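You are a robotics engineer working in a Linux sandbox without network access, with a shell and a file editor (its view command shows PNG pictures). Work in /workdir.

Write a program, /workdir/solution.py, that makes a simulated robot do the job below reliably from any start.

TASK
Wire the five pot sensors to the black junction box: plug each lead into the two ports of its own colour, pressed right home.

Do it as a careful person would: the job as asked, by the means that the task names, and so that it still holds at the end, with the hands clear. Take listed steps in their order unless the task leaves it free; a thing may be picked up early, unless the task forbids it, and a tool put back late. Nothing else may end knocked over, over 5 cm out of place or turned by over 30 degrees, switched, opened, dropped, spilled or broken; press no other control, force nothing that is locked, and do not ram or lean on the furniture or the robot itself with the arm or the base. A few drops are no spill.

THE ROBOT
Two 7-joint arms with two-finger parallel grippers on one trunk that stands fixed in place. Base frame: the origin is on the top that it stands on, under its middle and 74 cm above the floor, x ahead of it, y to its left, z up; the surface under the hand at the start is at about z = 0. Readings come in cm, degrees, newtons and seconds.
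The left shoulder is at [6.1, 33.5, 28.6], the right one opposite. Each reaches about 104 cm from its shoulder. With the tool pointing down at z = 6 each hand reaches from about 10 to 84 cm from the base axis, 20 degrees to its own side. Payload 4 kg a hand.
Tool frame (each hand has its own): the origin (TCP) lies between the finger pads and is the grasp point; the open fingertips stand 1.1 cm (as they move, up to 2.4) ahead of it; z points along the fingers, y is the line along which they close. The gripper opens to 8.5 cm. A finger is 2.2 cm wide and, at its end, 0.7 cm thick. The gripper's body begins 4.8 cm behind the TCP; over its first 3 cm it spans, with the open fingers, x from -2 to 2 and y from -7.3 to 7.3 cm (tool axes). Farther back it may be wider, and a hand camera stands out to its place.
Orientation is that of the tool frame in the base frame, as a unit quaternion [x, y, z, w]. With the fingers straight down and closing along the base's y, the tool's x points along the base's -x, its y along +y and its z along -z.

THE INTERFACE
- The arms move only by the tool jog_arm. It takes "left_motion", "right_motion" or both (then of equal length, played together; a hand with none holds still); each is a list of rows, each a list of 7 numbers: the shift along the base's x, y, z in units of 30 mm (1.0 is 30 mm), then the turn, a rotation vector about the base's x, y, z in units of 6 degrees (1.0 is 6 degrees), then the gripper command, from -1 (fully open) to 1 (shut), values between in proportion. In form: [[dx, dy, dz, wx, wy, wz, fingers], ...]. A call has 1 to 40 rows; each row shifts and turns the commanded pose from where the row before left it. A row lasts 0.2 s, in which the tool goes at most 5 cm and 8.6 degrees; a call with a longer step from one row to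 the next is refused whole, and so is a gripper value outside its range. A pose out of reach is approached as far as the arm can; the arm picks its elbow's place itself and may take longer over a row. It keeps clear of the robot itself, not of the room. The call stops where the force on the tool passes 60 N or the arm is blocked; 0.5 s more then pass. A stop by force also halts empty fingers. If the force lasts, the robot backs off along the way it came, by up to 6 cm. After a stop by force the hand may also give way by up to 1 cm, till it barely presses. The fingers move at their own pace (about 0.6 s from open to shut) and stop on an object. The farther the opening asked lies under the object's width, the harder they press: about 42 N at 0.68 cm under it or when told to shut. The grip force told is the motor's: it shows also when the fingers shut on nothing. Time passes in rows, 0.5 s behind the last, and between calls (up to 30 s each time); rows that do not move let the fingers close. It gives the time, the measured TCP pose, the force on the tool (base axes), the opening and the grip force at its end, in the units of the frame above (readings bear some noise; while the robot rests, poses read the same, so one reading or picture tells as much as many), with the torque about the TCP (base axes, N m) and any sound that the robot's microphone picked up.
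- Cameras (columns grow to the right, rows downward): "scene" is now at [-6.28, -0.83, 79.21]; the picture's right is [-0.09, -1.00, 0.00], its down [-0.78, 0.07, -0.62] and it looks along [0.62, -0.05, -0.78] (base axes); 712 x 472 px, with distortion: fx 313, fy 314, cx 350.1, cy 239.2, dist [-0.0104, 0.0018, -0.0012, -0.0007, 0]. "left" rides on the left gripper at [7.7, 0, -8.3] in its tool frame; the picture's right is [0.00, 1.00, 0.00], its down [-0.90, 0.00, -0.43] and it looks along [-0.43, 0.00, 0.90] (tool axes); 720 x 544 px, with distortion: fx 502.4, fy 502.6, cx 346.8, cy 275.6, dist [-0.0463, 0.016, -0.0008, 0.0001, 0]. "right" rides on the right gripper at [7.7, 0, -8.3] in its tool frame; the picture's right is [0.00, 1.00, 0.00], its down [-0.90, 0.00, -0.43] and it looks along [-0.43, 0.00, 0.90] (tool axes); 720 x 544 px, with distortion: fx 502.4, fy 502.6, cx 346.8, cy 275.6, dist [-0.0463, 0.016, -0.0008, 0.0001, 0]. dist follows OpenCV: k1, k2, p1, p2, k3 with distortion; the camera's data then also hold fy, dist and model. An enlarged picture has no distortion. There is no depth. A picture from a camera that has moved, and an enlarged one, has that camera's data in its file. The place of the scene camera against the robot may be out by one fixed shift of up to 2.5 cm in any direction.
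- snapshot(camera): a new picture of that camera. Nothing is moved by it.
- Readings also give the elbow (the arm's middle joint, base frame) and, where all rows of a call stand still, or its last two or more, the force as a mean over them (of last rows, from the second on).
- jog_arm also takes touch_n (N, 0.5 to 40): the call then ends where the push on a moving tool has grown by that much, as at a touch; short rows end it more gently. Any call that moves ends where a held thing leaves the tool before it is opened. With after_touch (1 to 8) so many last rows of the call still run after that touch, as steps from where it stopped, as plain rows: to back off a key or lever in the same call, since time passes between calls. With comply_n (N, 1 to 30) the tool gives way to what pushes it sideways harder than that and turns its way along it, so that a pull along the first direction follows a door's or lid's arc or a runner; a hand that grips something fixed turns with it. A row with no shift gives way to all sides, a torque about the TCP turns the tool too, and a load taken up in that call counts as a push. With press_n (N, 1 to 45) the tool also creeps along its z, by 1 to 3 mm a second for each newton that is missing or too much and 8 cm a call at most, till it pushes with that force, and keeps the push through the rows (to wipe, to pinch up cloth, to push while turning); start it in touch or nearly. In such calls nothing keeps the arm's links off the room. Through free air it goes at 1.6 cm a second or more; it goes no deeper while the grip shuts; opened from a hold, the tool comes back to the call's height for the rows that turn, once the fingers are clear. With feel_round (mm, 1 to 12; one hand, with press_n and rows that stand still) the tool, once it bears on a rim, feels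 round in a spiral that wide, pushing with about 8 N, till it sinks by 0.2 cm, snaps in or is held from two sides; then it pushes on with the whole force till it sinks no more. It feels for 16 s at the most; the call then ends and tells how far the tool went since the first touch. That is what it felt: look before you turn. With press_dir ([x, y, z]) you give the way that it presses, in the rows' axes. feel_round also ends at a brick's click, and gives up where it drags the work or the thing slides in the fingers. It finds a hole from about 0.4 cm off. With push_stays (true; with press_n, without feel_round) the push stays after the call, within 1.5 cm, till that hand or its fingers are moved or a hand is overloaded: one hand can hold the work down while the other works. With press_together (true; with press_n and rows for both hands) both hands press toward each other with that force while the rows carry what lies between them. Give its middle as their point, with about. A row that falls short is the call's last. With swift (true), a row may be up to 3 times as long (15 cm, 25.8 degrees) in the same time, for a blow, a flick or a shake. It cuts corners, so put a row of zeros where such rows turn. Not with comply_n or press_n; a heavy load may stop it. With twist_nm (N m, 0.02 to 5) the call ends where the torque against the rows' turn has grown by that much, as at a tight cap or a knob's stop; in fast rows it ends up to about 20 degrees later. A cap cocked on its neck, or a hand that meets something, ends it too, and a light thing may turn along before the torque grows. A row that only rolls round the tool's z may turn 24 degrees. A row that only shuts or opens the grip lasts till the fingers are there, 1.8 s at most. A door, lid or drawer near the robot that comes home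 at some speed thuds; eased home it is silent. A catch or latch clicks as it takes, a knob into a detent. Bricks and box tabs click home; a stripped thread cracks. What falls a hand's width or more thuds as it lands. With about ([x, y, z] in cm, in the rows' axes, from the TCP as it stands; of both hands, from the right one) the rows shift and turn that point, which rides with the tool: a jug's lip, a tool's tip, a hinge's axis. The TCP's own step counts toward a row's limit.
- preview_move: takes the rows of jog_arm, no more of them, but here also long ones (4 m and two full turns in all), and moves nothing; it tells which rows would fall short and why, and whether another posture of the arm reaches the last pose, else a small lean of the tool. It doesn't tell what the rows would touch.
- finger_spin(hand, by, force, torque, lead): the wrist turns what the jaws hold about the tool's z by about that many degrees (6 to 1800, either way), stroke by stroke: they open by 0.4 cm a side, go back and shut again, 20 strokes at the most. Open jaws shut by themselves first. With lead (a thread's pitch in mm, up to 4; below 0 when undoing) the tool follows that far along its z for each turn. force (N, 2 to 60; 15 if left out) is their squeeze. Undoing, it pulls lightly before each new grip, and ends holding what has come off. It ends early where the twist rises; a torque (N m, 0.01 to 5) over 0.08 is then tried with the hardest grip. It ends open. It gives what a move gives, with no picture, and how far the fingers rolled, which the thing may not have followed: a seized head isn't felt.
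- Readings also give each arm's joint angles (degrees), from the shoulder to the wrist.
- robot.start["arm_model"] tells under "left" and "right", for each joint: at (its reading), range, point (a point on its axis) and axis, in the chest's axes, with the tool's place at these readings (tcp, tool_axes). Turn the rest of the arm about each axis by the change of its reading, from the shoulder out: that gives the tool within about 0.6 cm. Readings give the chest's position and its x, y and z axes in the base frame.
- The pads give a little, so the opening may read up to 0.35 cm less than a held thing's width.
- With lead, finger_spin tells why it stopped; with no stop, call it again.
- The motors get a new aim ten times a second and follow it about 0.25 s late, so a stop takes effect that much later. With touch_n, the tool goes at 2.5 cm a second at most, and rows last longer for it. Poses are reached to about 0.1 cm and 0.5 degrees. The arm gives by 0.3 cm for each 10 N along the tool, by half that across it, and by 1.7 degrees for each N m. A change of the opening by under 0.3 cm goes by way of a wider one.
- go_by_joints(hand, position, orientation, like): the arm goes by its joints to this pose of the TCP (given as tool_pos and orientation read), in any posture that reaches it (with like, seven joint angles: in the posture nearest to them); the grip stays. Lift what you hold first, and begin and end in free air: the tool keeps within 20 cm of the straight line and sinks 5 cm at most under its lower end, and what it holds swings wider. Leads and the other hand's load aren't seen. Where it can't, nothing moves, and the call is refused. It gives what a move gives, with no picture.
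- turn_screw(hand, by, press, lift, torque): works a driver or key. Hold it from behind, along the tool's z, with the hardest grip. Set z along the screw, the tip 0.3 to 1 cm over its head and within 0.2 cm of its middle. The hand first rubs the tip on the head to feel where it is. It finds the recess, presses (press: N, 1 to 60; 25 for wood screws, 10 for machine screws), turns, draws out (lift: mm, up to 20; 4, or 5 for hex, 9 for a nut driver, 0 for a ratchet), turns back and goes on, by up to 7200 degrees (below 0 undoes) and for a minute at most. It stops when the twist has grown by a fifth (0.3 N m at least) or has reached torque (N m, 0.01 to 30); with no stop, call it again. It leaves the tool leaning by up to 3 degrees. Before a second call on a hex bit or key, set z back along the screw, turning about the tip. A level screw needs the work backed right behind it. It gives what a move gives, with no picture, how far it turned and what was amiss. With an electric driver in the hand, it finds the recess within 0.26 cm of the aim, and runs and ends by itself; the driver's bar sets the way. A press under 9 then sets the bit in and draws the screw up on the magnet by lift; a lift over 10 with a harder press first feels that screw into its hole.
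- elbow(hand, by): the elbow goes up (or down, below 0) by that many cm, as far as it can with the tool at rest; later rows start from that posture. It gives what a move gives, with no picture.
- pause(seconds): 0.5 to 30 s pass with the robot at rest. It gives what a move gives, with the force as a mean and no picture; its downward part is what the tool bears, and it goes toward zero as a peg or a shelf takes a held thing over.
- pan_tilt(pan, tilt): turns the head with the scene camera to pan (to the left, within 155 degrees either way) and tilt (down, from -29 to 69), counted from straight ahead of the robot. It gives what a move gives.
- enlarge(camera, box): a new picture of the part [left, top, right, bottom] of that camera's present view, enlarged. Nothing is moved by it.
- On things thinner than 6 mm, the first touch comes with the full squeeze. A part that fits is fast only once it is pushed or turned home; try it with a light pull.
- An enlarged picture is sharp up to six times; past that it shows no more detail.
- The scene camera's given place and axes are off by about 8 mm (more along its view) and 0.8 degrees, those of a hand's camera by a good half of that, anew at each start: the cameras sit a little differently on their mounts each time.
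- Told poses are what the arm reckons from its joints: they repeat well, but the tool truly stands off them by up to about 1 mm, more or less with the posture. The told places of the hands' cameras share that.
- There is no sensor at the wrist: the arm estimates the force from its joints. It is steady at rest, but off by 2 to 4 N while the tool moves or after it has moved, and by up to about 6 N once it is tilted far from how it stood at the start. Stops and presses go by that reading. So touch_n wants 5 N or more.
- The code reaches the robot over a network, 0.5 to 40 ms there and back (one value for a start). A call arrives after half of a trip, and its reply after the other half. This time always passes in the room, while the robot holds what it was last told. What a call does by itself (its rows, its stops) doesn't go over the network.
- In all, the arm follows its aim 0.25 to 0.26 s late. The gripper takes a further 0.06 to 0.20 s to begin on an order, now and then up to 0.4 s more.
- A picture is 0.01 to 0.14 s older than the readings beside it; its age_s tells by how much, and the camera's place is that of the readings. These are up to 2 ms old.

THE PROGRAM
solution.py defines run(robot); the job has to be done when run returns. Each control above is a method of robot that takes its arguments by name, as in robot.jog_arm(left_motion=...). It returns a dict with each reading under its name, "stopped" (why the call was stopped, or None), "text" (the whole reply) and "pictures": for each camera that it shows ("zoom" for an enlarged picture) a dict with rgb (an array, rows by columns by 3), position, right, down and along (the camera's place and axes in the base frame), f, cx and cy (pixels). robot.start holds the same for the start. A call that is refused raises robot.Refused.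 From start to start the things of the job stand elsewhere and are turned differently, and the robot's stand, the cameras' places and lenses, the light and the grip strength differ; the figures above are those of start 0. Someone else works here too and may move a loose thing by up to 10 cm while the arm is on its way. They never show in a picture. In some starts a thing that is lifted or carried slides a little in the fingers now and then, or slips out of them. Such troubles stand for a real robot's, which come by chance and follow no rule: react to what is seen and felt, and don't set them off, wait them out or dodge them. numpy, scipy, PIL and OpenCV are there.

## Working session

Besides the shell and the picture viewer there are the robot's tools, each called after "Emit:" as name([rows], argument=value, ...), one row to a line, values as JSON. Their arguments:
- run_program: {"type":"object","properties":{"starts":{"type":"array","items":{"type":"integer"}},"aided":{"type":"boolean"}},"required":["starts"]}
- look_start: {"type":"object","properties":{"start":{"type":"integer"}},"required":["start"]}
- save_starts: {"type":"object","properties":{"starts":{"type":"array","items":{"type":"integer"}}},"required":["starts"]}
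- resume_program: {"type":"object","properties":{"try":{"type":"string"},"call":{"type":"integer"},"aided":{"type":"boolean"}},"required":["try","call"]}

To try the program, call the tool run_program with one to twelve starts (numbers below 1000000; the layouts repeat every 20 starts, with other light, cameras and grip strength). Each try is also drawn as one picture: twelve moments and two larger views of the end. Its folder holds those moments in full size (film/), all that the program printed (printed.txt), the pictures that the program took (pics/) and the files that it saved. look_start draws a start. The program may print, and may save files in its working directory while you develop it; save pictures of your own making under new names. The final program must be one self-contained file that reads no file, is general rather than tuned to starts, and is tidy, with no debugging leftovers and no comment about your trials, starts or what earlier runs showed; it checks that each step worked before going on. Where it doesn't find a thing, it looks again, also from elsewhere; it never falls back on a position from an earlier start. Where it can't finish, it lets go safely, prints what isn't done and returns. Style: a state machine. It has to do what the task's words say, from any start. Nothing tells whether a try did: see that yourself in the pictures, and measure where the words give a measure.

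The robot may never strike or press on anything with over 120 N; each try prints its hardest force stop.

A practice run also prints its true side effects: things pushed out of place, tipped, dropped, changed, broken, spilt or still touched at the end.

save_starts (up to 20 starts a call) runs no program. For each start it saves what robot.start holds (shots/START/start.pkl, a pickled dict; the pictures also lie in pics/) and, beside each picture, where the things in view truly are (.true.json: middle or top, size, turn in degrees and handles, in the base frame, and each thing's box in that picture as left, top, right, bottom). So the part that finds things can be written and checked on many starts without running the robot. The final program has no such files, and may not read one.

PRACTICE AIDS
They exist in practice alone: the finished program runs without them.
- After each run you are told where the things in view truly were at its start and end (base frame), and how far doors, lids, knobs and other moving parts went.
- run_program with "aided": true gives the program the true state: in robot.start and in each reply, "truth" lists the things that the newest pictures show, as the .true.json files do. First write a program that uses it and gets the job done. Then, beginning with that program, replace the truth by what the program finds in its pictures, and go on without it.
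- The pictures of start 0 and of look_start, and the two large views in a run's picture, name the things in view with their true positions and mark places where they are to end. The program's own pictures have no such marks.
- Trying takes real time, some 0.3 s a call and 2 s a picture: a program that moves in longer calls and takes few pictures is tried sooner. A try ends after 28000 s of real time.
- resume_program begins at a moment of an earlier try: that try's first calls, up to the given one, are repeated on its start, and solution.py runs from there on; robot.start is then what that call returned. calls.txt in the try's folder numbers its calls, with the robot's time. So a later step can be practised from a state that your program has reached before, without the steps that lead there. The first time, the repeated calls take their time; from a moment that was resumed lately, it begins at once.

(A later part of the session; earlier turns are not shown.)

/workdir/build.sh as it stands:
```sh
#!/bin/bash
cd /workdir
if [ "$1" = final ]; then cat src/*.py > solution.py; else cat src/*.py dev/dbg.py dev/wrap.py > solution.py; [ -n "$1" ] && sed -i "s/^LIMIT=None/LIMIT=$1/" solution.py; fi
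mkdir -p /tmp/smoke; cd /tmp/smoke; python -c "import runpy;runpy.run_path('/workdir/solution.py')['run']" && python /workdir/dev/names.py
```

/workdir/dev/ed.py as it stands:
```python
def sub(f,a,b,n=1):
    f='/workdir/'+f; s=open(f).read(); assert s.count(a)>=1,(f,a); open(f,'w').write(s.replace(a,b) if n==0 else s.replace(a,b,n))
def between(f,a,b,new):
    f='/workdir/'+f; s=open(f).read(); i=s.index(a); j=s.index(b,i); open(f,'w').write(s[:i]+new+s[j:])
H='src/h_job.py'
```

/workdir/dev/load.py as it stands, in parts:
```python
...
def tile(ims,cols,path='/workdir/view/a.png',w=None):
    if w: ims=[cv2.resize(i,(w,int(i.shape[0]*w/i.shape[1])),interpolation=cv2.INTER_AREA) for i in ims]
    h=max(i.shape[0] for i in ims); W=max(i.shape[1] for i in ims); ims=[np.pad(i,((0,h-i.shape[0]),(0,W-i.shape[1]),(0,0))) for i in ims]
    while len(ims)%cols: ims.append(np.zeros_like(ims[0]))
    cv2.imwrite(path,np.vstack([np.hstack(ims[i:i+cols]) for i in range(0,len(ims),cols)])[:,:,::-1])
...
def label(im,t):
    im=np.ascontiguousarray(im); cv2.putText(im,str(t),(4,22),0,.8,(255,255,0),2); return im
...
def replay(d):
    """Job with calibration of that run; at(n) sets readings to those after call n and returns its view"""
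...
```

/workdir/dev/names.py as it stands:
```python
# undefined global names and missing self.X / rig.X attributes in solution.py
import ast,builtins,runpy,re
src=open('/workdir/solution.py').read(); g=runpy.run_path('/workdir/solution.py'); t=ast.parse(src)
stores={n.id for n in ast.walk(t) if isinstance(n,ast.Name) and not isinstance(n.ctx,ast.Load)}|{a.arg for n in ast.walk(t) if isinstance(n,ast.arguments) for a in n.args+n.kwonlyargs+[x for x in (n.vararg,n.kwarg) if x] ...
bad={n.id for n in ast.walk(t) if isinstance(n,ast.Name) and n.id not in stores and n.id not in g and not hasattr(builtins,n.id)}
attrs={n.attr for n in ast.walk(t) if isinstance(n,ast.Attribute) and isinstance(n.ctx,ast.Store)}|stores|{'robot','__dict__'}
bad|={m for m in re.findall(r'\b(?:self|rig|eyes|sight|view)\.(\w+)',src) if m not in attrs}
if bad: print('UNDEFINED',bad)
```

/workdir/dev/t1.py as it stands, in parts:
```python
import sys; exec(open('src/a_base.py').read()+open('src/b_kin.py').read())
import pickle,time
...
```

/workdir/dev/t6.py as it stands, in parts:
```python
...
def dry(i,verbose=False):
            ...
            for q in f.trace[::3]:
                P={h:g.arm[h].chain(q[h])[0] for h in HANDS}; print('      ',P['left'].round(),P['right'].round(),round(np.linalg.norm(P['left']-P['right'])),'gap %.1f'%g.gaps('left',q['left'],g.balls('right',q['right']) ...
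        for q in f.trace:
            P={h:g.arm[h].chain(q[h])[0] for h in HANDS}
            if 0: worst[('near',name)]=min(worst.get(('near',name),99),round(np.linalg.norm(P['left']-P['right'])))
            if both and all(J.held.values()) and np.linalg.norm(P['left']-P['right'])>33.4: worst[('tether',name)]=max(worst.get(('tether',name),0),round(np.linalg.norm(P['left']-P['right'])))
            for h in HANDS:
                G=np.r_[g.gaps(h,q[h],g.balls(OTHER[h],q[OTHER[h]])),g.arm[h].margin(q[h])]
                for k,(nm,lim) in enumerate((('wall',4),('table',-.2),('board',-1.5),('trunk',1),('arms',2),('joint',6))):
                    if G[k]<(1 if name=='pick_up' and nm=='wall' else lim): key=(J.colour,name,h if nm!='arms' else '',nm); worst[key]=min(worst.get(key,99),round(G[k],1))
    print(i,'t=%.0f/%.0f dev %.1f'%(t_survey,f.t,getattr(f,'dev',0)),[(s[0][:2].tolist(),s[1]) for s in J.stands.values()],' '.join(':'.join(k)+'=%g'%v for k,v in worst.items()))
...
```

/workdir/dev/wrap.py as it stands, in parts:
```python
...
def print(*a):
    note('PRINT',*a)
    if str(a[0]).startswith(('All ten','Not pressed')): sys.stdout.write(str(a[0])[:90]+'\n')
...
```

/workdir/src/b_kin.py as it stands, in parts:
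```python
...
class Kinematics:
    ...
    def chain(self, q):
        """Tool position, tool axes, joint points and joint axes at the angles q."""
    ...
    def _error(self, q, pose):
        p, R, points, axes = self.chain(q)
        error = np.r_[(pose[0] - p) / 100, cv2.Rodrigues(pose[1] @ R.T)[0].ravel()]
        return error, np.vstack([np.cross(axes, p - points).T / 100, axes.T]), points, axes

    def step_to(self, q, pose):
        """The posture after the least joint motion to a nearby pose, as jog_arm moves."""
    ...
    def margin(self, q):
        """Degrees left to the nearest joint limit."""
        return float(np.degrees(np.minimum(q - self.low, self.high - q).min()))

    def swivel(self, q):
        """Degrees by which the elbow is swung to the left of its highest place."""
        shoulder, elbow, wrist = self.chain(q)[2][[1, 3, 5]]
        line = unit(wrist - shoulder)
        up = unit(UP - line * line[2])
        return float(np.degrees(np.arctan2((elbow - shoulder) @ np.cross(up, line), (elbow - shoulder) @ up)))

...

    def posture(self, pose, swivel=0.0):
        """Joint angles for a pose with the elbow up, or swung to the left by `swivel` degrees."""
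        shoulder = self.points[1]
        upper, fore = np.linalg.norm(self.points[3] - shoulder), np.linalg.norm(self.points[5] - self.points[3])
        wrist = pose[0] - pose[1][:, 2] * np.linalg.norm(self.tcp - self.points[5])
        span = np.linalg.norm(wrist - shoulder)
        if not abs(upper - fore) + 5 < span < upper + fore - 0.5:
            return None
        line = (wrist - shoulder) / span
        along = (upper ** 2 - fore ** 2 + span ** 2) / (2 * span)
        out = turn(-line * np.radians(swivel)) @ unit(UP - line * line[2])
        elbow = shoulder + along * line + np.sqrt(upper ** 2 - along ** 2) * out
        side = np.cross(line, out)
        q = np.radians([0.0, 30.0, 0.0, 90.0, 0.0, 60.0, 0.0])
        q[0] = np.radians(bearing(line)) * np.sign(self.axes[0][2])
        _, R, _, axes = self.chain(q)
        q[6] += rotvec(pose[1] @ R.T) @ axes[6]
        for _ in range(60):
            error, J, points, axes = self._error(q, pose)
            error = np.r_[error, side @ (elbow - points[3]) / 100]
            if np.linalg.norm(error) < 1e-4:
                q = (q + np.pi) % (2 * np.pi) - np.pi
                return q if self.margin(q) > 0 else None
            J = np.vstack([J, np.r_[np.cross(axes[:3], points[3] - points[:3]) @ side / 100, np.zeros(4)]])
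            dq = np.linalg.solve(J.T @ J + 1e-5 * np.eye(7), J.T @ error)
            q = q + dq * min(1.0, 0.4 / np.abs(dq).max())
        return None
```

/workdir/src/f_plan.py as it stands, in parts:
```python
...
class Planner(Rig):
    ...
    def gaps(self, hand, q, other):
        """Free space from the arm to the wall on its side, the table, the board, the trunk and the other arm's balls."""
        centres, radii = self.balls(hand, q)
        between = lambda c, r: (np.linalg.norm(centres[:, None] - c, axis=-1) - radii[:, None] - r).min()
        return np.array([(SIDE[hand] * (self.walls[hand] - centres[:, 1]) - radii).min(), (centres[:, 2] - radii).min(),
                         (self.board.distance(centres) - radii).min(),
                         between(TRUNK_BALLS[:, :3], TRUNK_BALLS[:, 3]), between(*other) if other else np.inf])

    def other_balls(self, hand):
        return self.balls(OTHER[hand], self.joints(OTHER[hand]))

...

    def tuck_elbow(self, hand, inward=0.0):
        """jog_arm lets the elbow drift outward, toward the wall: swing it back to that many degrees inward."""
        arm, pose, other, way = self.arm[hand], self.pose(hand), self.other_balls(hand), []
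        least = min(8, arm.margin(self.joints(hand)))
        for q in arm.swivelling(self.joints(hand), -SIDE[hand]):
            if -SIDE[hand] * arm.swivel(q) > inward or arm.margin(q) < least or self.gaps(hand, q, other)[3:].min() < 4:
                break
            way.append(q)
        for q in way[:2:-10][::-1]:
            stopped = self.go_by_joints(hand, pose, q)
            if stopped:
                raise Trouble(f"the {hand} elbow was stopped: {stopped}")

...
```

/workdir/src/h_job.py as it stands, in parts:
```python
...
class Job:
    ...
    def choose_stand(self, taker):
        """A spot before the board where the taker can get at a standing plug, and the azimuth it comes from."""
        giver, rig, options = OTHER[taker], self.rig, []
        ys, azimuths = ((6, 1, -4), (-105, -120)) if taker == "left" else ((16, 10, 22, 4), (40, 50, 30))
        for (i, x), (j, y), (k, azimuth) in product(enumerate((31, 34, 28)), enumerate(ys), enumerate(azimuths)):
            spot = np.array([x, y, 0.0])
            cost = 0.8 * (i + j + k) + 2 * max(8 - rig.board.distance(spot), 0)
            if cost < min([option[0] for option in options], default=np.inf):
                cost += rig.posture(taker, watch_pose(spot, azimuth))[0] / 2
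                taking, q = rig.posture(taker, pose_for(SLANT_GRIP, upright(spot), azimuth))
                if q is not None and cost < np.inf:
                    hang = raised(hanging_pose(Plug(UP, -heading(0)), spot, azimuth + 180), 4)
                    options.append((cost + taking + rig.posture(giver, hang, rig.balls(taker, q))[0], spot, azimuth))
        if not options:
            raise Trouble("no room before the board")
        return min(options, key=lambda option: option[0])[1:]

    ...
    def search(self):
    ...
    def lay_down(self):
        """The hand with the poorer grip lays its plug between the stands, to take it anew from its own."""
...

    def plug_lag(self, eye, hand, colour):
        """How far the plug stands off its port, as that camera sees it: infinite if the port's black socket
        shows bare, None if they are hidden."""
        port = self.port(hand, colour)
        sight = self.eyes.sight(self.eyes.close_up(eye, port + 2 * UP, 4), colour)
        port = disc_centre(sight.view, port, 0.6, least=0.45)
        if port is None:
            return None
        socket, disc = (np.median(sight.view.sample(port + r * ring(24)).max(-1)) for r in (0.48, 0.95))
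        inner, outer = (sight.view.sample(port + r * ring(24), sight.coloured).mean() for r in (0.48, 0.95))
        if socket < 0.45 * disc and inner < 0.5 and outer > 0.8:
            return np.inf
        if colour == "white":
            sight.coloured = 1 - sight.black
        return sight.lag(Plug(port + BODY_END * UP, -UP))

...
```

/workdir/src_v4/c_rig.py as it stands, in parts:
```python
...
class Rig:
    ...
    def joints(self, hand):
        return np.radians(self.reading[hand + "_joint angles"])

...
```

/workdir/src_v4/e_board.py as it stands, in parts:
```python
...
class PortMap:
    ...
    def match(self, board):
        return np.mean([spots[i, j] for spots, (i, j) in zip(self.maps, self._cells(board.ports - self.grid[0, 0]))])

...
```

```bash
cd /workdir/dev; python - <<'E'
from ed import *
sub(H,'((6, 1, -4), (-105, -120))','((6, 2, -2), (-105, -120, -90))')
sub(H,'((16, 10, 22, 4), (40, 50, 30))','((16, 20, 12, 8), (40, 50, 30))')
sub(H,'enumerate((31, 34, 28))','enumerate((31, 28, 34))')
sub(H,'cost = 0.8 * (i + j + k) +','cost = 0.8 * (i + k) + 1.5 * j +')
sub(H,'''        """A spot before the board where the taker can get at a standing plug, and the azimuth it comes from."""''','''        """A spot before the board where the taker can get at a standing plug, and the azimuth it comes from.
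        The spots lie well to the left, which keeps the right elbow off the wall."""''')
sub('dev/t6.py',"(('wall',4),","(('wall',3),")
E
python t6.py 2>&1 | cut -c1-320 | sort -n | uniq -c | head -60;  python t6.py 18 | awk '/== green hand_over/,/== green lay/' | cut -c1-130 | uniq | head -14
```

```text
      1 0 t=55/749 dev 0.4 [([31.0, 6.0], -120), ([31.0, 16.0], 40)] 
      1 1 t=57/752 dev 0.4 [([31.0, 6.0], -120), ([31.0, 16.0], 40)] 
      1 2 t=63/752 dev 0.4 [([31.0, 6.0], -120), ([31.0, 16.0], 40)] 
      1 3 t=56/747 dev 0.4 [([31.0, 6.0], -120), ([31.0, 16.0], 40)] 
      1 4 t=61/751 dev 0.4 [([31.0, 6.0], -120), ([31.0, 16.0], 40)] 
      1 5 t=61/770 dev 0.4 [([31.0, -2.0], -105), ([31.0, 16.0], 40)] 
      1 6 t=54/747 dev 0.4 [([31.0, 6.0], -120), ([31.0, 16.0], 40)] 
      1 7 t=60/751 dev 0.4 [([31.0, 6.0], -120), ([31.0, 16.0], 40)] 
      1 8 t=66/770 dev 0.5 [([31.0, -2.0], -105), ([28.0, 16.0], 50)] 
      1 9 t=58/748 dev 0.4 [([31.0, 6.0], -120), ([31.0, 16.0], 40)] 
      1 10 t=61/753 dev 0.4 [([28.0, 6.0], -120), ([31.0, 16.0], 40)] 
      1 11 t=56/748 dev 0.4 [([31.0, 6.0], -120), ([31.0, 16.0], 40)] green:pick_up:right:joint=5.6 green:hand_over:right:joint=5.6
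      1 12 t=57/751 dev 0.4 [([31.0, 6.0], -120), ([31.0, 16.0], 40)] 
      1 13 t=63/754 dev 0.4 [([31.0, 6.0], -120), ([31.0, 16.0], 40)] 
      1 14 t=66/769 dev 0.4 [([31.0, -2.0], -105), ([31.0, 16.0], 40)] 
      1 15 t=55/747 dev 0.4 [([31.0, 6.0], -120), ([31.0, 16.0], 40)] 
      1 16 t=64/759 dev 0.4 [([31.0, 6.0], -120), ([31.0, 16.0], 40)] 
      1 17 t=67/758 dev 0.4 [([31.0, 6.0], -120), ([31.0, 16.0], 40)] 
      1 18 t=65/773 dev 0.4 [([28.0, 2.0], -120), ([31.0, 16.0], 40)] green:pick_up:right:joint=5.9 green:hand_over:right:joint=5.9
      1 19 t=66/759 dev 0.4 [([28.0, 6.0], -120), ([31.0, 16.0], 40)] 
== green hand_over
  jog left [38. 55. 34.] [-39.   2.   5. 100. -11.  67.  47.] elbow [ 7. 34. 71.]
  joints left [32. 10. 13.] [ 17.  26.   2. 121. -41.  49. -44.] 90 deg elbow [24. 28. 66.]
  joints right [24. -5. 44.] [65.  3.  8. 78. -0. 99.  3.] 146 deg elbow [  8. -31.  71.]
  jog right [24. -5. 41.] [65.  3.  8. 85. -0. 93.  3.] elbow [  7. -31.  71.]
  jog right [24. -5. 39.] [65.  3.  8. 87. -0. 90.  3.] elbow [  7. -31.  71.]
  jog right [23. -7. 39.] [65. -1.  8. 92.  0. 89.  3.] elbow [  6. -34.  71.]
  jog left [36.  3. 11.] [ 19.  36.  -2. 112. -46.  49. -44.] elbow [29. 26. 63.]
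  jog left [30.  5.  8.] [ 17.  35.  -6. 125. -54.  40. -33.] elbow [29. 27. 63.]
  jog left [28.  2.  4.] [ 18.  42. -11. 126. -63.  31. -26.] elbow [33. 25. 60.]
  jog left [32.  8. 16.] [ 38.  19.   9. 116. -23.  50. -64.] elbow [17. 25. 68.]
  jog right [ 34. -20.  33.] [ 51.  -1.  26. 103.   0.  78.  35.] elbow [  6. -34.  71.]
  joints right [ 34. -20.  33.] [ 26.   0.   2. 102.  -0.  78.  36.] 24 deg elbow [  6. -33.  71.]
  joints right [ 34. -20.  33.] [ 26.   0.   2. 102.   0.  78.  36.] 0 deg elbow [  6. -33.  71.]
```

```bash
cd /workdir/dev; python - <<'E'
from ed import *
between('src/b_kin.py','    def swivel(self','    def posture','''    def untwisting(self, q):
        """Postures a small step apart that bring the third joint to zero, and so the elbow up, with the tool at rest."""
        pose = self.chain(q)[:2]
        for _ in range(80):
            step = np.linalg.svd(self._error(q, pose)[1])[2][-1]
            q = self.step_to(q - 0.06 * np.sign(step[2] * q[2]) * step, pose) if abs(q[2]) > 0.05 else None
            if q is None:
                return
            yield q

''')
sub('src/b_kin.py','''            error = np.r_[error, side @ (elbow - points[3]) / 100]
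''','''            error = np.r_[error, side @ (elbow - points[3]) / 100 if swivel else -q[2]]
''')
sub('src/b_kin.py','''            J = np.vstack([J, np.r_[np.cross(axes[:3], points[3] - points[:3]) @ side / 100, np.zeros(4)]])
''','''            upper_arm = np.cross(axes[:3], points[3] - points[:3]) @ side / 100 if swivel else [0, 0, 1]
            J = np.vstack([J, np.r_[upper_arm, np.zeros(4)]])
''')
between('src/f_plan.py','    def tuck_elbow','        for q in way[','''    def tuck_elbow(self, hand):
        """jog_arm lets the elbow drift outward, toward the wall: bring it up again."""
        arm, pose, other, way = self.arm[hand], self.pose(hand), self.other_balls(hand), []
        least = min(8, arm.margin(self.joints(hand)))
        for q in arm.untwisting(self.joints(hand)):
            if arm.margin(q) < least or self.gaps(hand, q, other)[3:].min() < 4:
                break
            way.append(q)
''')
sub('src/f_plan.py','way[:2:-10]','way[:5:-12]')
E
python t6.py 2>&1 | cut -c1-320 | sort -n | uniq -c | head -60
```

```text
      1 0 t=55/744 dev 1.2 [([31.0, 6.0], -120), ([31.0, 16.0], 40)] 
      1 1 t=57/747 dev 1.2 [([31.0, 6.0], -120), ([31.0, 16.0], 40)] 
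      1 2 t=63/747 dev 1.2 [([31.0, 6.0], -120), ([31.0, 16.0], 40)] 
      1 3 t=55/743 dev 1.2 [([31.0, 6.0], -120), ([31.0, 16.0], 40)] 
      1 4 t=61/747 dev 1.2 [([31.0, 6.0], -120), ([31.0, 16.0], 40)] 
      1 5 t=61/752 dev 1.2 [([31.0, -2.0], -105), ([31.0, 16.0], 40)] 
      1 6 t=54/742 dev 1.2 [([31.0, 6.0], -120), ([31.0, 16.0], 40)] 
      1 7 t=60/745 dev 1.2 [([31.0, 6.0], -120), ([31.0, 16.0], 40)] 
      1 8 t=66/764 dev 1.3 [([31.0, -2.0], -105), ([28.0, 16.0], 50)] 
      1 9 t=57/743 dev 1.2 [([31.0, 6.0], -120), ([31.0, 16.0], 40)] 
      1 10 t=61/747 dev 1.2 [([28.0, 6.0], -120), ([31.0, 16.0], 40)] 
      1 11 t=57/746 dev 1.2 [([31.0, 6.0], -120), ([31.0, 16.0], 40)] green:pick_up:right:joint=5.7 green:hand_over:right:joint=5.7
      1 12 t=58/748 dev 1.2 [([31.0, 6.0], -120), ([31.0, 16.0], 40)] 
      1 13 t=63/751 dev 1.2 [([31.0, 6.0], -120), ([31.0, 16.0], 40)] 
      1 14 t=65/761 dev 1.2 [([31.0, -2.0], -105), ([31.0, 16.0], 40)] 
      1 15 t=55/742 dev 1.2 [([31.0, 6.0], -120), ([31.0, 16.0], 40)] 
      1 16 t=65/756 dev 1.2 [([31.0, 6.0], -120), ([31.0, 16.0], 40)] 
      1 17 t=67/754 dev 1.2 [([31.0, 6.0], -120), ([31.0, 16.0], 40)] 
      1 18 t=64/759 dev 1.2 [([28.0, 2.0], -120), ([31.0, 16.0], 40)] green:pick_up:right:joint=5.9 green:hand_over:right:joint=5.9
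      1 19 t=66/755 dev 1.2 [([28.0, 6.0], -120), ([31.0, 16.0], 40)] 
```

```bash
cd /workdir; ./build.sh 2; cat dev/s.sh
```

```text
#!/bin/bash
# s.sh RUNPREFIX : troubles only, per start
for d in /workdir/runs/$1*; do echo "${d##*/} $(grep -o ' t=[0-9.]*' $d/dbg.txt | tail -1) rocks=$(grep -c '^-- rock' $d/dbg.txt) sweeps=$(grep -c '^-- sweep' $d/dbg.txt) looks=$(grep -c '^-- standing' $d/dbg.txt) ho=$(grep -c '^== .* hand_over' $d/dbg.txt) | $(tail -1 $d/printed.txt | cut -c1-120)"
awk '/^#/{n=$1} /^== /{c=$2; s=$3; if(s~/search|regrip|set_down/) print "  ",n,c,s} /^\*\*|track_board.*True/{print "  ",n,c,$0} /leant|thud|heard: pop|out of reach/{sub(/jog_arm.*!!/,"");sub(/go_by.*!!/,"");print "  ",$0}' $d/dbg.txt | sed 's/raised Trouble//; s/the move was stopped: //; s/; the commanded.*//; s/TRUTH.*//' | cut -c1-${W:-130} | head -${N:-8}; done
```

Emit:
run_program(starts=[182,188,191,200])

```text
start 182: the program ran to its end; ended at 407 s after 198 calls; force stops 0; side effects: none; picture: runs/023_start182/film.png
truly, at the start (base frame, cm): red lead middle [73.3, 54.8, 0.2]; red plug middle [62.5, 52.4, 0.7], turned 91.0 degrees; red plug middle [62.3, 56.4, 0.7], turned 92.0 degrees; yellow lead middle [73.4, -32.6, 0.2]; yellow plug middle [62.9, -29.0, 0.7], turned 64.0 degrees; yellow plug middle [64.9, -25.5, 0.7], turned 59.0 degrees; green lead middle [47.3, -27.3, 0.3]; green plug middle [39.5, -19.4, 0.7], turned 36.0 degrees; green plug middle [42.8, -17.2, 0.7], turned 36.0 degrees; blue lead middle [69.7, -44.6, 0.3]; blue plug middle [59.0, -41.6, 0.7], turned 65.0 degrees; blue plug middle [60.8, -38.0, 0.7], turned 65.0 degrees; white lead middle [70.6, 65.9, 0.3]; white plug middle [60.3, 61.9, 0.7], turned 103.0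 degrees; white plug middle [59.6, 65.8, 0.7], turned 103.0 degrees; sensor bar middle [53.0, 17.0, 2.7], turned 105.0 degrees
truly, at the end (base frame, cm): red lead middle [54.4, 10.9, 6.1]; red plug middle [61.0, 14.4, 5.1], turned -71.0 degrees; red plug middle [54.7, 4.2, 5.3], turned -15.0 degrees; yellow lead middle [73.4, -32.6, 0.2]; yellow plug middle [62.9, -29.0, 0.7], turned 64.0 degrees; yellow plug middle [64.9, -25.5, 0.7], turned 59.0 degrees; green lead middle [59.1, 16.9, 7.1]; green plug middle [62.2, 10.0, 5.1], turned -110.0 degrees; green plug middle [51.3, 16.5, 5.3], turned -3.0 degrees; blue lead middle [69.7, -44.6, 0.3]; blue plug middle [59.0, -41.6, 0.7], turned 65.0 degrees; blue plug middle [60.8, -38.0, 0.7], turned 65.0 degrees; white lead middle [70.6, 65.9, 0.3]; white plug middle [60.3, 61.9, 0.7], turned 103.0 degrees; white plug middle [59.6, 65.8, 0.7], turned 103.0 degrees; sensor bar middle [53.0, 17.0, 2.7], turned 105.0 degrees
Not pressed home: the yellow lead's junction box plug, the yellow lead's sensor plug, the

start 188: the program ran to its end; ended at 427 s after 194 calls; force stops 0; side effects: none; picture: runs/023_start188/film.png
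truly, at the start (base frame, cm): red lead middle [71.0, 60.5, 0.3]; red plug middle [63.8, 52.1, 0.7], turned 131.0 degrees; red plug middle [61.2, 55.2, 0.7], turned 131.0 degrees; yellow lead middle [67.8, -17.1, 0.3]; yellow plug middle [60.1, -25.1, 0.7], turned 127.0 degrees; yellow plug middle [57.8, -21.8, 0.7], turned 127.0 degrees; green lead middle [33.1, -27.4, 0.3]; green plug middle [27.7, -17.8, 0.7], turned 21.0 degrees; green plug middle [31.4, -16.5, 0.7], turned 21.0 degrees; blue lead middle [59.9, -42.5, 0.3]; blue plug middle [48.9, -42.4, 0.7], turned 81.0 degrees; blue plug middle [49.6, -38.5, 0.7], turned 81.0 degrees; white lead middle [57.8, 60.3, 0.3]; white plug middle [46.9, 58.2, 0.7], turned 92.0 degrees; white plug middle [46.9, 62.2, 0.7], turned 92.0 degrees; sensor bar middle [50.4, 13.8, 2.7], turned 113.0 degrees
truly, at the end (base frame, cm): red lead middle [62.1, 4.2, 10.0]; red plug middle [53.9, 1.3, 5.3], turned -9.0 degrees; red plug middle [58.7, 12.3, 5.1], turned -124.0 degrees; yellow lead middle [67.8, -17.1, 0.3]; yellow plug middle [60.1, -25.1, 0.7], turned 127.0 degrees; yellow plug middle [57.8, -21.8, 0.7], turned 127.0 degrees; green lead middle [56.5, 14.3, 6.9]; green plug middle [60.5, 8.1, 5.1], turned -109.0 degrees; green plug middle [48.8, 13.1, 5.3], turned -13.0 degrees; blue lead middle [59.9, -42.5, 0.3]; blue plug middle [48.9, -42.4, 0.7], turned 81.0 degrees; blue plug middle [49.6, -38.5, 0.7], turned 81.0 degrees; white lead middle [57.7, 60.5, 0.3]; white plug middle [46.7, 58.2, 0.7], turned 100.0 degrees; white plug middle [46.9, 62.2, 0.7], turned 92.0 degrees
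Not pressed home: the yellow lead's junction box plug, the yellow lead's sensor plug, the

start 191: the program ran to its end; ended at 422 s after 201 calls; force stops 0; side effects: none; picture: runs/023_start191/film.png
truly, at the start (base frame, cm): red lead middle [52.6, 46.8, 0.4]; red plug middle [44.6, 39.0, 0.7], turned 107.0 degrees; red plug middle [42.4, 42.4, 0.7], turned 126.0 degrees; yellow lead middle [65.2, -38.3, 0.3]; yellow plug middle [54.8, -42.3, 0.7], turned 102.0 degrees; yellow plug middle [54.1, -38.3, 0.7], turned 103.0 degrees; green lead middle [31.7, -54.2, 0.3]; green plug middle [27.1, -44.1, 0.7], turned 16.0 degrees; green plug middle [31.0, -43.2, 0.7], turned 16.0 degrees; blue lead middle [75.5, -62.7, 0.0]; blue plug middle [64.4, -63.3, 0.7], turned 72.0 degrees; blue plug middle [64.9, -59.3, 0.7], turned 75.0 degrees; white lead middle [48.6, 41.1, 0.3]; white plug middle [40.8, 33.2, 0.7], turned 127.0 degrees; white plug middle [38.5, 36.5, 0.7], turned 127.0 degrees; sensor bar middle [50.5, -2.6, 2.7], turned 66.0 degrees
truly, at the end (base frame, cm): red lead middle [51.8, -17.2, 11.2]; red plug middle [43.6, -13.5, 5.3], turned -26.0 degrees; red plug middle [55.0, -9.7, 5.1], turned -122.0 degrees; yellow lead middle [65.2, -38.3, 0.3]; yellow plug middle [54.8, -42.3, 0.7], turned 102.0 degrees; yellow plug middle [54.1, -38.3, 0.7], turned 103.0 degrees; green lead middle [52.6, -6.0, 6.7]; green plug middle [53.1, -13.9, 5.1], turned -137.0 degrees; green plug middle [48.8, -1.9, 5.3], turned -41.0 degrees; blue lead middle [75.5, -62.7, 0.0]; blue plug middle [64.4, -63.3, 0.7], turned 72.0 degrees; blue plug middle [64.9, -59.3, 0.7], turned 75.0 degrees; white lead middle [48.5, 41.1, 0.3]; white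 plug middle [40.8, 33.2, 0.7], turned 126.0 degrees; white plug middle [38.5, 36.6, 0.7], turned 130.0 degrees; sensor bar middle [50.5, -2.6, 2.7], turned 66.0 degrees
Not pressed home: the yellow lead's junction box plug, the yellow lead's sensor plug, the

start 200: the program ran to its end; ended at 491 s after 213 calls; force stops 0; side effects: none; picture: runs/023_start200/film.png
truly, at the start (base frame, cm): red lead middle [73.1, 46.2, 0.2]; red plug middle [64.2, 39.5, 0.7], turned 117.0 degrees; red plug middle [62.4, 43.1, 0.7], turned 117.0 degrees; yellow lead middle [66.5, -34.9, 0.3]; yellow plug middle [58.7, -43.9, 0.7], turned 129.0 degrees; yellow plug middle [55.5, -36.9, 0.7], turned 117.0 degrees; green lead middle [29.9, -36.4, 0.3]; green plug middle [30.1, -25.3, 0.7], turned -10.0 degrees; green plug middle [34.0, -26.1, 0.7], turned -10.0 degrees; blue lead middle [62.8, -46.7, 0.9]; blue plug middle [52.5, -48.7, 0.7], turned -57.0 degrees; blue plug middle [54.0, -40.6, 0.8], turned 139.0 degrees; white lead middle [59.5, 46.1, 0.3]; white plug middle [48.3, 46.4, 0.7], turned 55.0 degrees; white plug middle [50.8, 49.5, 0.7], turned 53.0 degrees; sensor bar middle [54.3, 4.0, 2.7], turned 95.0 degrees
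truly, at the end (base frame, cm): red lead middle [54.5, -2.3, 6.3]; red plug middle [61.7, 0.1, 5.1], turned -89.0 degrees; red plug middle [53.8, -9.0, 5.5], turned -24.0 degrees; yellow lead middle [66.5, -34.9, 0.3]; yellow plug middle [58.7, -43.9, 0.7], turned 129.0 degrees; yellow plug middle [55.5, -36.9, 0.7], turned 117.0 degrees; green lead middle [60.0, 2.6, 7.2]; green plug middle [62.1, -4.5, 5.2], turned -105.0 degrees; green plug middle [52.5, 3.9, 5.3], turned -13.0 degrees; blue lead middle [62.8, -46.7, 0.9]; blue plug middle [52.5, -48.7, 0.7], turned -57.0 degrees; blue plug middle [54.0, -40.6, 0.8], turned 139.0 degrees; white lead middle [59.5, 46.1, 0.3]; white plug middle [48.3, 46.4, 0.7], turned 56.0 degrees; white plug middle [50.8, 49.5, 0.7], turned 53.0 degrees; sensor bar middle [54.3, 4.0, 2.7], turned 95.0 degrees
Not pressed home: the yellow lead's junction box plug, the yellow lead's sensor plug, the
```

```bash
cd /workdir; dev/s.sh 023; cd runs; for d in 023*; do echo $d; grep -E "^-- (tip|plug_lag)" $d/dbg.txt | sed 's/TRUTH.*//; s/-- //; s/plug_lag//' | tr '\n' ' ' | tr -d "'" | cut -c1-500; echo; done; awk '/== red push_in/{n++} n==2' 023_start200/dbg.txt | cut -c1-230 | head -40
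```

```text
023_start182  t=406.6 rocks=0 sweeps=4 looks=5 ho=4 | Not pressed home: the yellow lead's junction box plug, the yellow lead's sensor plug, the 
023_start188  t=427.3 rocks=0 sweeps=4 looks=4 ho=4 | Not pressed home: the yellow lead's junction box plug, the yellow lead's sensor plug, the 
023_start191  t=422.2 rocks=0 sweeps=4 looks=6 ho=4 | Not pressed home: the yellow lead's junction box plug, the yellow lead's sensor plug, the 
023_start200  t=491.0 rocks=6 sweeps=5 looks=4 ho=4 | Not pressed home: the yellow lead's junction box plug, the yellow lead's sensor plug, the 
   #59 green ** lay_down : the right hand fell short
023_start182
tip -0.98 [left, left, green] -> 0.04  tip -0.97 [right, right, green] -> 0.06  tip -0.95 [left, left, red] -> 0.06  tip -0.87 [right, right, red] -> 0.06  [right, left, green] -> 0.02  [right, right, green] -> 0.06  [right, left, red] -> None  [right, right, red] -> 0.08  [left, left, red] -> 0.08  

023_start188
tip -0.95 [left, left, green] -> 0.16  tip -0.90 [right, right, green] -> 0.06  tip -0.97 [left, left, red] -> 0.10  tip -0.90 [right, right, red] -> 0.10  [right, left, green] -> -0.04  [right, right, green] -> 0.04  [right, left, red] -> None  [right, right, red] -> 0.10  [left, left, red] -> 0.02  

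023_start191
tip -1.02 [left, left, green] -> 0.04  tip -1.00 [right, right, green] -> 0.04  tip -0.99 [left, left, red] -> 0.04  tip -1.07 [right, right, red] -> 0.04  [right, left, green] -> 0.20  [right, right, green] -> 0.00  [right, left, red] -> 0.02  [right, right, red] -> 0.02  

023_start200
tip -0.88 [left, left, green] -> 0.12  tip -0.96 [right, right, green] -> 0.06  tip -1.00 [left, left, red] -> 0.06  tip -0.76 [right, right, red] -> 0.34  [right, left, green] -> 0.02  [right, right, green] -> 0.04  [right, left, red] -> None  [right, right, red] -> 0.40  [left, left, red] -> 0.04  

== red push_in held={'right': 'Plug([ 0.68 -0.    1.87],[0.58 0.   0.82])'}
#175 enlarge 1.5s
-- line_up['right'] -> None TRUTH 
#176 jog_arm 4.2s t=389.6 R[53.4, -7.69, 9.01] F[0.3, 0.6, -1.3] w1.35/43.8 J[49, 41, 4, 105, 57, 36, 61]
#177 jog_arm 5.7s t=391.6 R[53.4, -7.83, 8.23] F[-0.3, 0.3, 0.6] w1.35/44.3 J[50, 42, 6, 106, 59, 35, 59] !! stopped in row 8 (right hand): the force on the tool changed by as much as was asked; the commanded pose now lies on the 
#178 jog_arm 18.3s t=396.7 R[53.08, -8.54, 8.32] F[-1.0, 1.2, -0.7] w1.35/44.0 J[50, 41, 6, 107, 60, 35, 58]
#179 jog_arm 2.2s t=397.5 R[53.1, -8.6, 8.33] F[0.0, 1.9, -0.2] w1.35/43.9 J[49, 41, 5, 107, 60, 34, 59]
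-- sweep_port['right'] -> 0.01 TRUTH 
#180 jog_arm 65.1s t=414.8 R[53.86, -8.63, 7.88] F[0.4, 0.5, 0.0] w1.4/43.7 J[47, 44, 2, 102, 56, 40, 64] !! the right tool went since the first touch: [0.79, -0.02, -0.42] | stopped in row 3 (right hand): it sank and bears again,
#181 jog_arm 7.6s t=416.8 R[54.4, -8.85, 7.84] F[-6.8, -1.0, 21.5] w1.4/43.5 J[38, 43, -5, 98, 48, 42, 78]
-- rock['right'] -> None TRUTH 
#182 jog_arm 11.1s t=419.9 R[53.5, -8.43, 7.68] F[-5.4, -1.1, 23.9] w1.4/43.4 J[56, 46, 9, 105, 64, 41, 50]
-- rock['right'] -> None TRUTH 
#183 jog_arm 5.9s t=421.9 R[53.98, -8.66, 7.68] F[-5.7, -2.2, 23.5] w1.4/43.4 J[47, 44, 2, 102, 56, 41, 63]
-- rock['right'] -> None TRUTH 
#184 jog_arm 3.8s t=423.4 R[53.81, -8.69, 8.82] F[-0.4, 0.2, -1.4] w1.4/43.9 J[46, 42, 1, 102, 56, 41, 65]
#185 jog_arm 4.1s t=424.6 R[54.08, -8.65, 10.26] F[0.4, -1.0, -0.6] w1.4/43.6 J[46, 41, 1, 101, 55, 44, 67]
#186 enlarge 1.4s
-- line_up['right'] -> None TRUTH 
#187 jog_arm 4.0s t=425.8 R[52.57, -9.41, 9.01] F[-0.4, 1.1, 0.5] w1.4/44.2 J[48, 40, 4, 109, 61, 35, 57]
#188 jog_arm 5.5s t=427.9 R[52.7, -9.43, 8.27] F[-0.1, 0.2, -0.2] w1.4/43.4 J[48, 40, 4, 108, 62, 34, 56] !! stopped in row 8 (right hand): the force on the tool changed by as much as was asked; the commanded pose now lies on the 
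#189 jog_arm 14.5s t=433.0 R[53.12, -8.62, 8.34] F[-0.2, 0.8, 0.7] w1.4/43.8 J[48, 41, 3, 107, 61, 36, 58]
#190 jog_arm 2.0s t=433.8 R[53.02, -8.62, 8.4] F[-0.4, 1.4, 0.1] w1.4/44.1 J[48, 41, 3, 107, 61, 36, 58]
-- sweep_port['right'] -> 0.05 TRUTH 
#191 jog_arm 46.9s t=450.9 R[53.82, -8.9, 7.88] F[4.7, 0.2, 8.7] w1.4/44.1 J[47, 42, 3, 106, 62, 36, 57] !! the right tool went since the first touch: [0.8, -0.28, -0.36]
#192 jog_arm 5.6s t=452.9 R[54.3, -9.13, 7.81] F[3.1, -3.1, 23.7] w1.4/44.2 J[37, 41, -5, 102, 52, 37, 72]
-- rock['right'] -> None TRUTH 
#193 jog_arm 9.7s t=456.0 R[53.23, -8.64, 7.39] F[2.6, 0.6, 22.2] w1.4/43.8 J[57, 46, 10, 109, 72, 37, 41] !! heard: snap
-- rock['right'] -> None TRUTH 
#194 jog_arm 6.3s t=457.9 R[53.56, -8.75, 7.46] F[-0.5, -0.4, 22.3] w1.4/43.9 J[48, 43, 4, 106, 62, 36, 56]
-- rock['right'] -> None TRUTH 
-- tip -0.76
== red let_go held={'right': 'Plug([ 0.68 -0.    1.87],[0.58 0.   0.82])'}
#195 jog_arm 2.8s t=459.5 R[53.56, -8.75, 7.48] F[0.2, 0.1, -1.0] w2.55/0.1 J[48, 43, 4, 106, 63, 36, 55]
#196 jog_arm 1.6s t=460.9 R[50.62, -7.61, 10.17] F[1.5, -1.2, -1.0] w2.55/0.0 J[49, 38, 0, 107, 58, 40, 59]
#197 jog_arm 0.8s t=461.6 R[50.97, -7.42, 11.57] F[2.2, 1.3, 0.4] w2.55/0.0 J[49, 37, 0, 107, 58, 42, 60]
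#198 enlarge 1.3s
-- plug_lag['right', 'right', 'red'] -> 0.34 TRUTH 
#199 jog_arm 7.8s t=471.1 R[43.11, -6.88, 22.53] F[-0.2, 0.7, -0.6] w2.55/0.0 J[53, 22, -6, 108, 47, 57, 67]
#200 jog_arm 1.4s t=472.0 R[43.12, -6.89, 22.64] F[0.5, 0.5, 0.6] w2.55/0.1 J[53, 22, -7, 108, 47, 57, 67]
```

```bash
cd /workdir/runs; sed -n '/^#5[5-9] /p;/^#6[0-2] /p' 023_start200/dbg.txt | cut -c1-330;  awk '/== red hand_over/{n++} n==1' 023_start200/dbg.txt | grep -E "standing|==|w1.[0-9]*/4" | cut -c1-200 | head -12; cd ../dev; python - <<'E'
from load import *
J,L,at=replay('023_start200')
ims=[]
for n in range(100,215):
    v=at(n) if n<=len(L) else None
    if v is not None and v.camera=='right' and L[n-1][1]=='enlarge' and n<205: ims.append(label(v.rgb.copy(),n))
print(len(ims)); tile(ims[-8:],4,w=480)
E
```

```text
#55 jog_arm 1.8s t=111.2 L[29.52, 6.08, 4.27] F[0.0, -1.4, 3.0] w1.45/43.6 J[17, 40, -9, 125, -51, 32, -36]
#56 jog_arm 6.6s t=113.3 L[34.56, 12.13, 15.96] F[-0.8, -1.4, 2.2] w1.45/44.0 J[28, 20, 7, 115, -21, 52, -58] R[36.95, -16.13, 33.02] F[-0.1, 1.4, 1.4] w1.4/43.3 J[34, 6, 6, 96, 0, 78, 32]
#57 jog_arm 11.8s t=116.7 L[33.69, 41.89, 17.01] F[-0.9, -2.2, 0.9] w1.45/43.7 J[7, 9, 28, 127, -6, 45, -59] R[31.16, 13.3, 12.63] F[1.1, 0.2, -1.5] w1.4/43.5 J[61, 39, -1, 85, 0, 56, 23]
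#58 jog_arm 6.9s t=119.0 L[33.65, 41.83, 14.03] F[-1.7, -0.1, 2.5] w1.45/44.3 J[5, 14, 28, 129, -10, 39, -56] R[31.46, 13.58, 3.78] F[1.0, -0.1, 15.5] w0.0/34.3 J[60, 47, -1, 88, 1, 44, 23]
#59 jog_arm 2.1s t=119.8 R[31.45, 13.58, 3.77] F[2.2, 0.2, 32.4] w0.0/33.3 J[61, 47, -1, 88, 1, 44, 23]
#60 pause 4.0s t=121.3
#61 jog_arm 6.3s t=123.0 L[33.67, 41.83, 21.99] F[-1.6, 0.5, -0.1] w1.4/43.9 J[9, 4, 28, 121, -2, 56, -64]
#62 jog_arm 5.0s t=124.7 R[31.43, 13.58, 3.77] F[0.9, 1.2, -1.6] w2.8/0.2 J[61, 47, -1, 88, 1, 44, 22]
== red hand_over held={'left': 'Plug([0.02 0.   1.99],[-1.   -0.    0.01])'}
#122 go_by_joints 24.5s t=275.6 L[36.89, 20.89, 43.66] F[-2.5, -0.5, 0.7] w1.4/44.1 J[21, 3, -1, 80, 0, 97, 118]
#123 jog_arm 5.9s t=277.5 L[36.9, 20.99, 40.48] F[-2.5, -0.3, 1.0] w1.4/43.7 J[20, 2, -1, 86, 0, 92, 119]
#124 jog_arm 8.9s t=280.9 L[36.89, 20.95, 38.94] F[-2.9, -1.1, 0.0] w1.4/43.8 J[20, 2, -1, 89, 0, 89, 119]
#125 jog_arm 6.6s t=283.0 L[39.17, 22.93, 38.68] F[-1.5, -1.3, 0.8] w1.4/44.0 J[18, 5, 1, 87, 0, 89, 124]
#126 jog_arm 1.8s t=284.2 L[39.17, 22.92, 38.69] F[-1.3, -1.3, 0.8] w1.4/43.8 J[18, 5, 1, 87, 0, 89, 124]
-- standing_plug['right'] -> Plug([32.93 17.4   2.28],[ 0.11 -0.09 -0.99]) TRUTH 
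#134 jog_arm 2.0s t=291.0 R[32.3, 17.27, 4.16] F[-0.4, -0.5, -1.4] w1.4/44.4 J[63, 48, -20, 111, 102, 40, 56]
#135 jog_arm 5.6s t=292.8 L[47.32, 29.71, 32.91] F[-0.4, -0.4, 1.1] w1.4/43.9 J[8, 14, 6, 86, -2, 80, 137] R[25.68, 11.55, 16.09] F[0.2, 1.3, 0.8] w1.4/43.9 J[39, 36, -50, 103, 51, 54, 97]
#136 go_by_joints 5.6s t=294.5 R[25.64, 11.51, 16.1] F[0.0, 0.4, -1.7] w1.4/44.1 J[52, 30, -30, 103, 36, 46, 108]
#137 go_by_joints 5.9s t=296.3 R[25.67, 11.54, 16.14] F[0.7, -0.3, -1.4] w1.4/43.5 J[69, 26, -5, 104, 20, 40, 123]
== red lay_down held={'left': 'Plug([0.02 0.   1.99],[-1.   -0.    0.01])', 'right': 'Plug([ 0.68 -0.    1.87],[0.58 0.   0.82])'}
9
```

View /workdir/view/a.png

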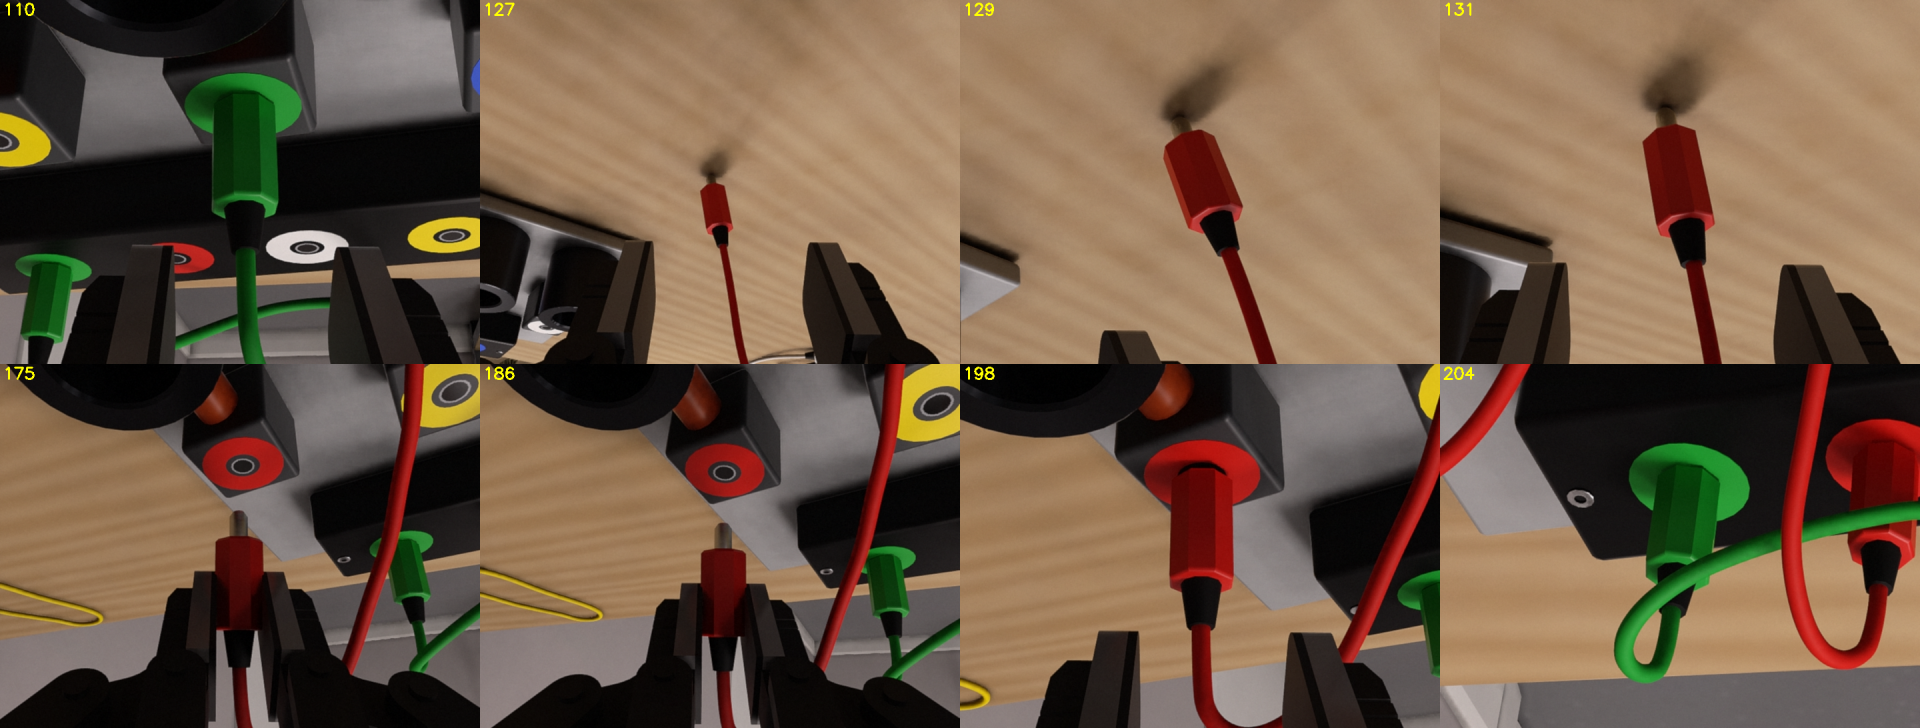

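```bash
cd /workdir/runs; grep -E "^== green" 023_start200/dbg.txt | cut -c1-170 | head -8; sed -n '/^#3[2-9] /p;/^#4[0-4] /p' 023_start200/dbg.txt | cut -c1-120 | grep -v -E "enlarge|snapshot"; cd ../dev; python - <<'E'
import glob,re,numpy as np
np.set_printoptions(precision=2,suppress=True,linewidth=200)
D=[];T=[];G=[]
for f in sorted(glob.glob('/workdir/runs/02[13]*/dbg.txt')):
    lev=None;went=None;rock=0;d=None
    for l in open(f):
        if l.startswith('-- sweep_port'): lev=float(l.split('-> ')[1].split()[0]); rock=0
        m=re.search(r'first touch: \[(.*?)\]',l)
        if m: went=[float(x) for x in m[1].split(',')]
        if l.startswith('-- rock'): rock+=1
        if l.startswith('-- tip') and lev is not None: d=lev-float(l.split()[2])
        m=re.match(r"-- plug_lag.*-> (\S+)",l)
        if m and d is not None:
            D.append((d,np.hypot(*went[:2]),rock,float(m[1]) if m[1]!='None' else np.nan,lev)); d=None
        m=re.match(r"== \w+ lay_down.*",l)
        if m:
            for c in re.findall(r'Plug\(\[(.*?)\],\[(.*?)\]',l):
                c=[np.array(x.split(),float) for x in c]
                if abs(c[1][2])<.5: G.append(c[0][2])
D=np.array(D); print(len(D))
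for k,n in enumerate(('depth','went','rock','lag','level')): print(n,np.nanpercentile(D[:,k],[0,2,10,50,90,98,100]))
print(D[(D[:,2]>0)|(D[:,3]>.2)|(D[:,1]>.5)]); print(np.percentile(G,[0,10,50,90,100]))
E
```

```text
== green pick_up held={}
== green hand_over held={'right': 'Plug([-0.05  0.    2.68],[-0.97  0.   -0.24])'}
== green lay_down held={'left': 'Plug([0.7  0.   1.89],[0.57 0.   0.82])', 'right': 'Plug([-0.05  0.    2.68],[-0.97  0.   -0.24])'}
== green recover held={'left': 'Plug([0.7  0.   1.89],[0.57 0.   0.82])', 'right': 'Plug([-0.05  0.    2.68],[-0.97  0.   -0.24])'}
== green hand_over held={'left': 'Plug([0.7  0.   1.89],[0.57 0.   0.82])'}
== green carry_to_port held={'left': 'Plug([0.7  0.   1.89],[0.57 0.   0.82])', 'right': 'Plug([ 0.7  -0.    1.92],[ 0.58 -0.    0.81])'}
== green push_in held={'left': 'Plug([0.7  0.   1.89],[0.57 0.   0.82])', 'right': 'Plug([ 0.7  -0.    1.92],[ 0.58 -0.    0.81])'}
== green let_go held={'left': 'Plug([0.7  0.   1.89],[0.57 0.   0.82])', 'right': 'Plug([ 0.7  -0.    1.92],[ 0.58 -0.    0.81])'}
#32 jog_arm 1.6s t=63.8 R[37.27, -36.9, 33.92] F[0.6, 0.4, -0.8] w4.05/0.0 J[-9, -10, 1, 111, -3, 64, 11]
#34 jog_arm 3.5s t=68.2 R[37.28, -36.89, 33.91] F[0.1, 1.6, -0.5] w2.85/0.1 J[-9, -10, 1, 111, -3, 64, 11]
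#35 go_by_joints 6.6s t=75.4 R[37.15, -31.02, 26.26] F[-0.1, 2.2, 2.2] w2.85/0.0 J[14, 14, 2, 102, 9, 78, -115]
#37 jog_arm 2.6s t=77.6 R[34.54, -25.39, 9.07] F[-0.3, 0.5, -0.4] w2.85/0.0 J[21, 29, -1, 118, 10, 48, -130]
#39 jog_arm 1.6s t=79.3 R[34.55, -25.58, 3.25] F[1.4, 1.2, 0.4] w2.85/0.0 J[22, 37, 1, 121, 10, 38, -131]
#40 jog_arm 1.4s t=80.4 R[34.56, -25.56, 3.27] F[1.0, 0.6, 1.3] w1.4/43.8 J[22, 37, 1, 121, 10, 38, -131]
#41 jog_arm 12.3s t=84.8 R[32.96, -25.56, 43.52] F[-1.4, -1.0, -1.2] w1.4/44.0 J[22, 6, -1, 79, 7, 110, -121]
#42 go_by_joints 11.6s t=89.1 L[35.51, 13.77, 13.0] F[-1.9, 0.8, 2.0] w4.05/0.0 J[9, 28, 0, 117, -36, 52, -42]
#43 go_by_joints 19.4s t=96.1 R[27.12, -0.71, 44.26] F[0.2, -0.8, -1.4] w1.4/43.6 J[53, 10, -5, 70, 1, 100, 2]
#44 jog_arm 5.6s t=98.0 R[27.17, -0.59, 41.06] F[0.3, 0.1, -2.2] w1.4/44.0 J[53, 10, -5, 76, 1, 94, 3]
100
depth [0.81 0.82 0.9  0.94 0.97 1.   1.08]
went [0.01 0.01 0.04 0.1  0.17 0.34 0.85]
rock [0.   0.   0.   0.   0.   2.02 4.  ]
lag [-0.02 -0.    0.02  0.06  0.16  0.22  0.34]
level [-0.14 -0.07 -0.04 -0.01  0.05  0.08  0.12]
[[ 0.88  0.31  0.    0.26  0.07]
 [ 0.82  0.45  2.    0.06 -0.03]
 [ 0.81  0.19  2.    0.04  0.04]
 [ 0.9   0.11  0.    0.22 -0.03]
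 [ 0.9   0.15  0.    0.22  0.06]
 [ 0.99  0.04  4.     nan -0.02]
 [ 0.81  0.85  3.    0.34  0.05]]
[1.88 1.97 2.04 2.53 2.68]
```

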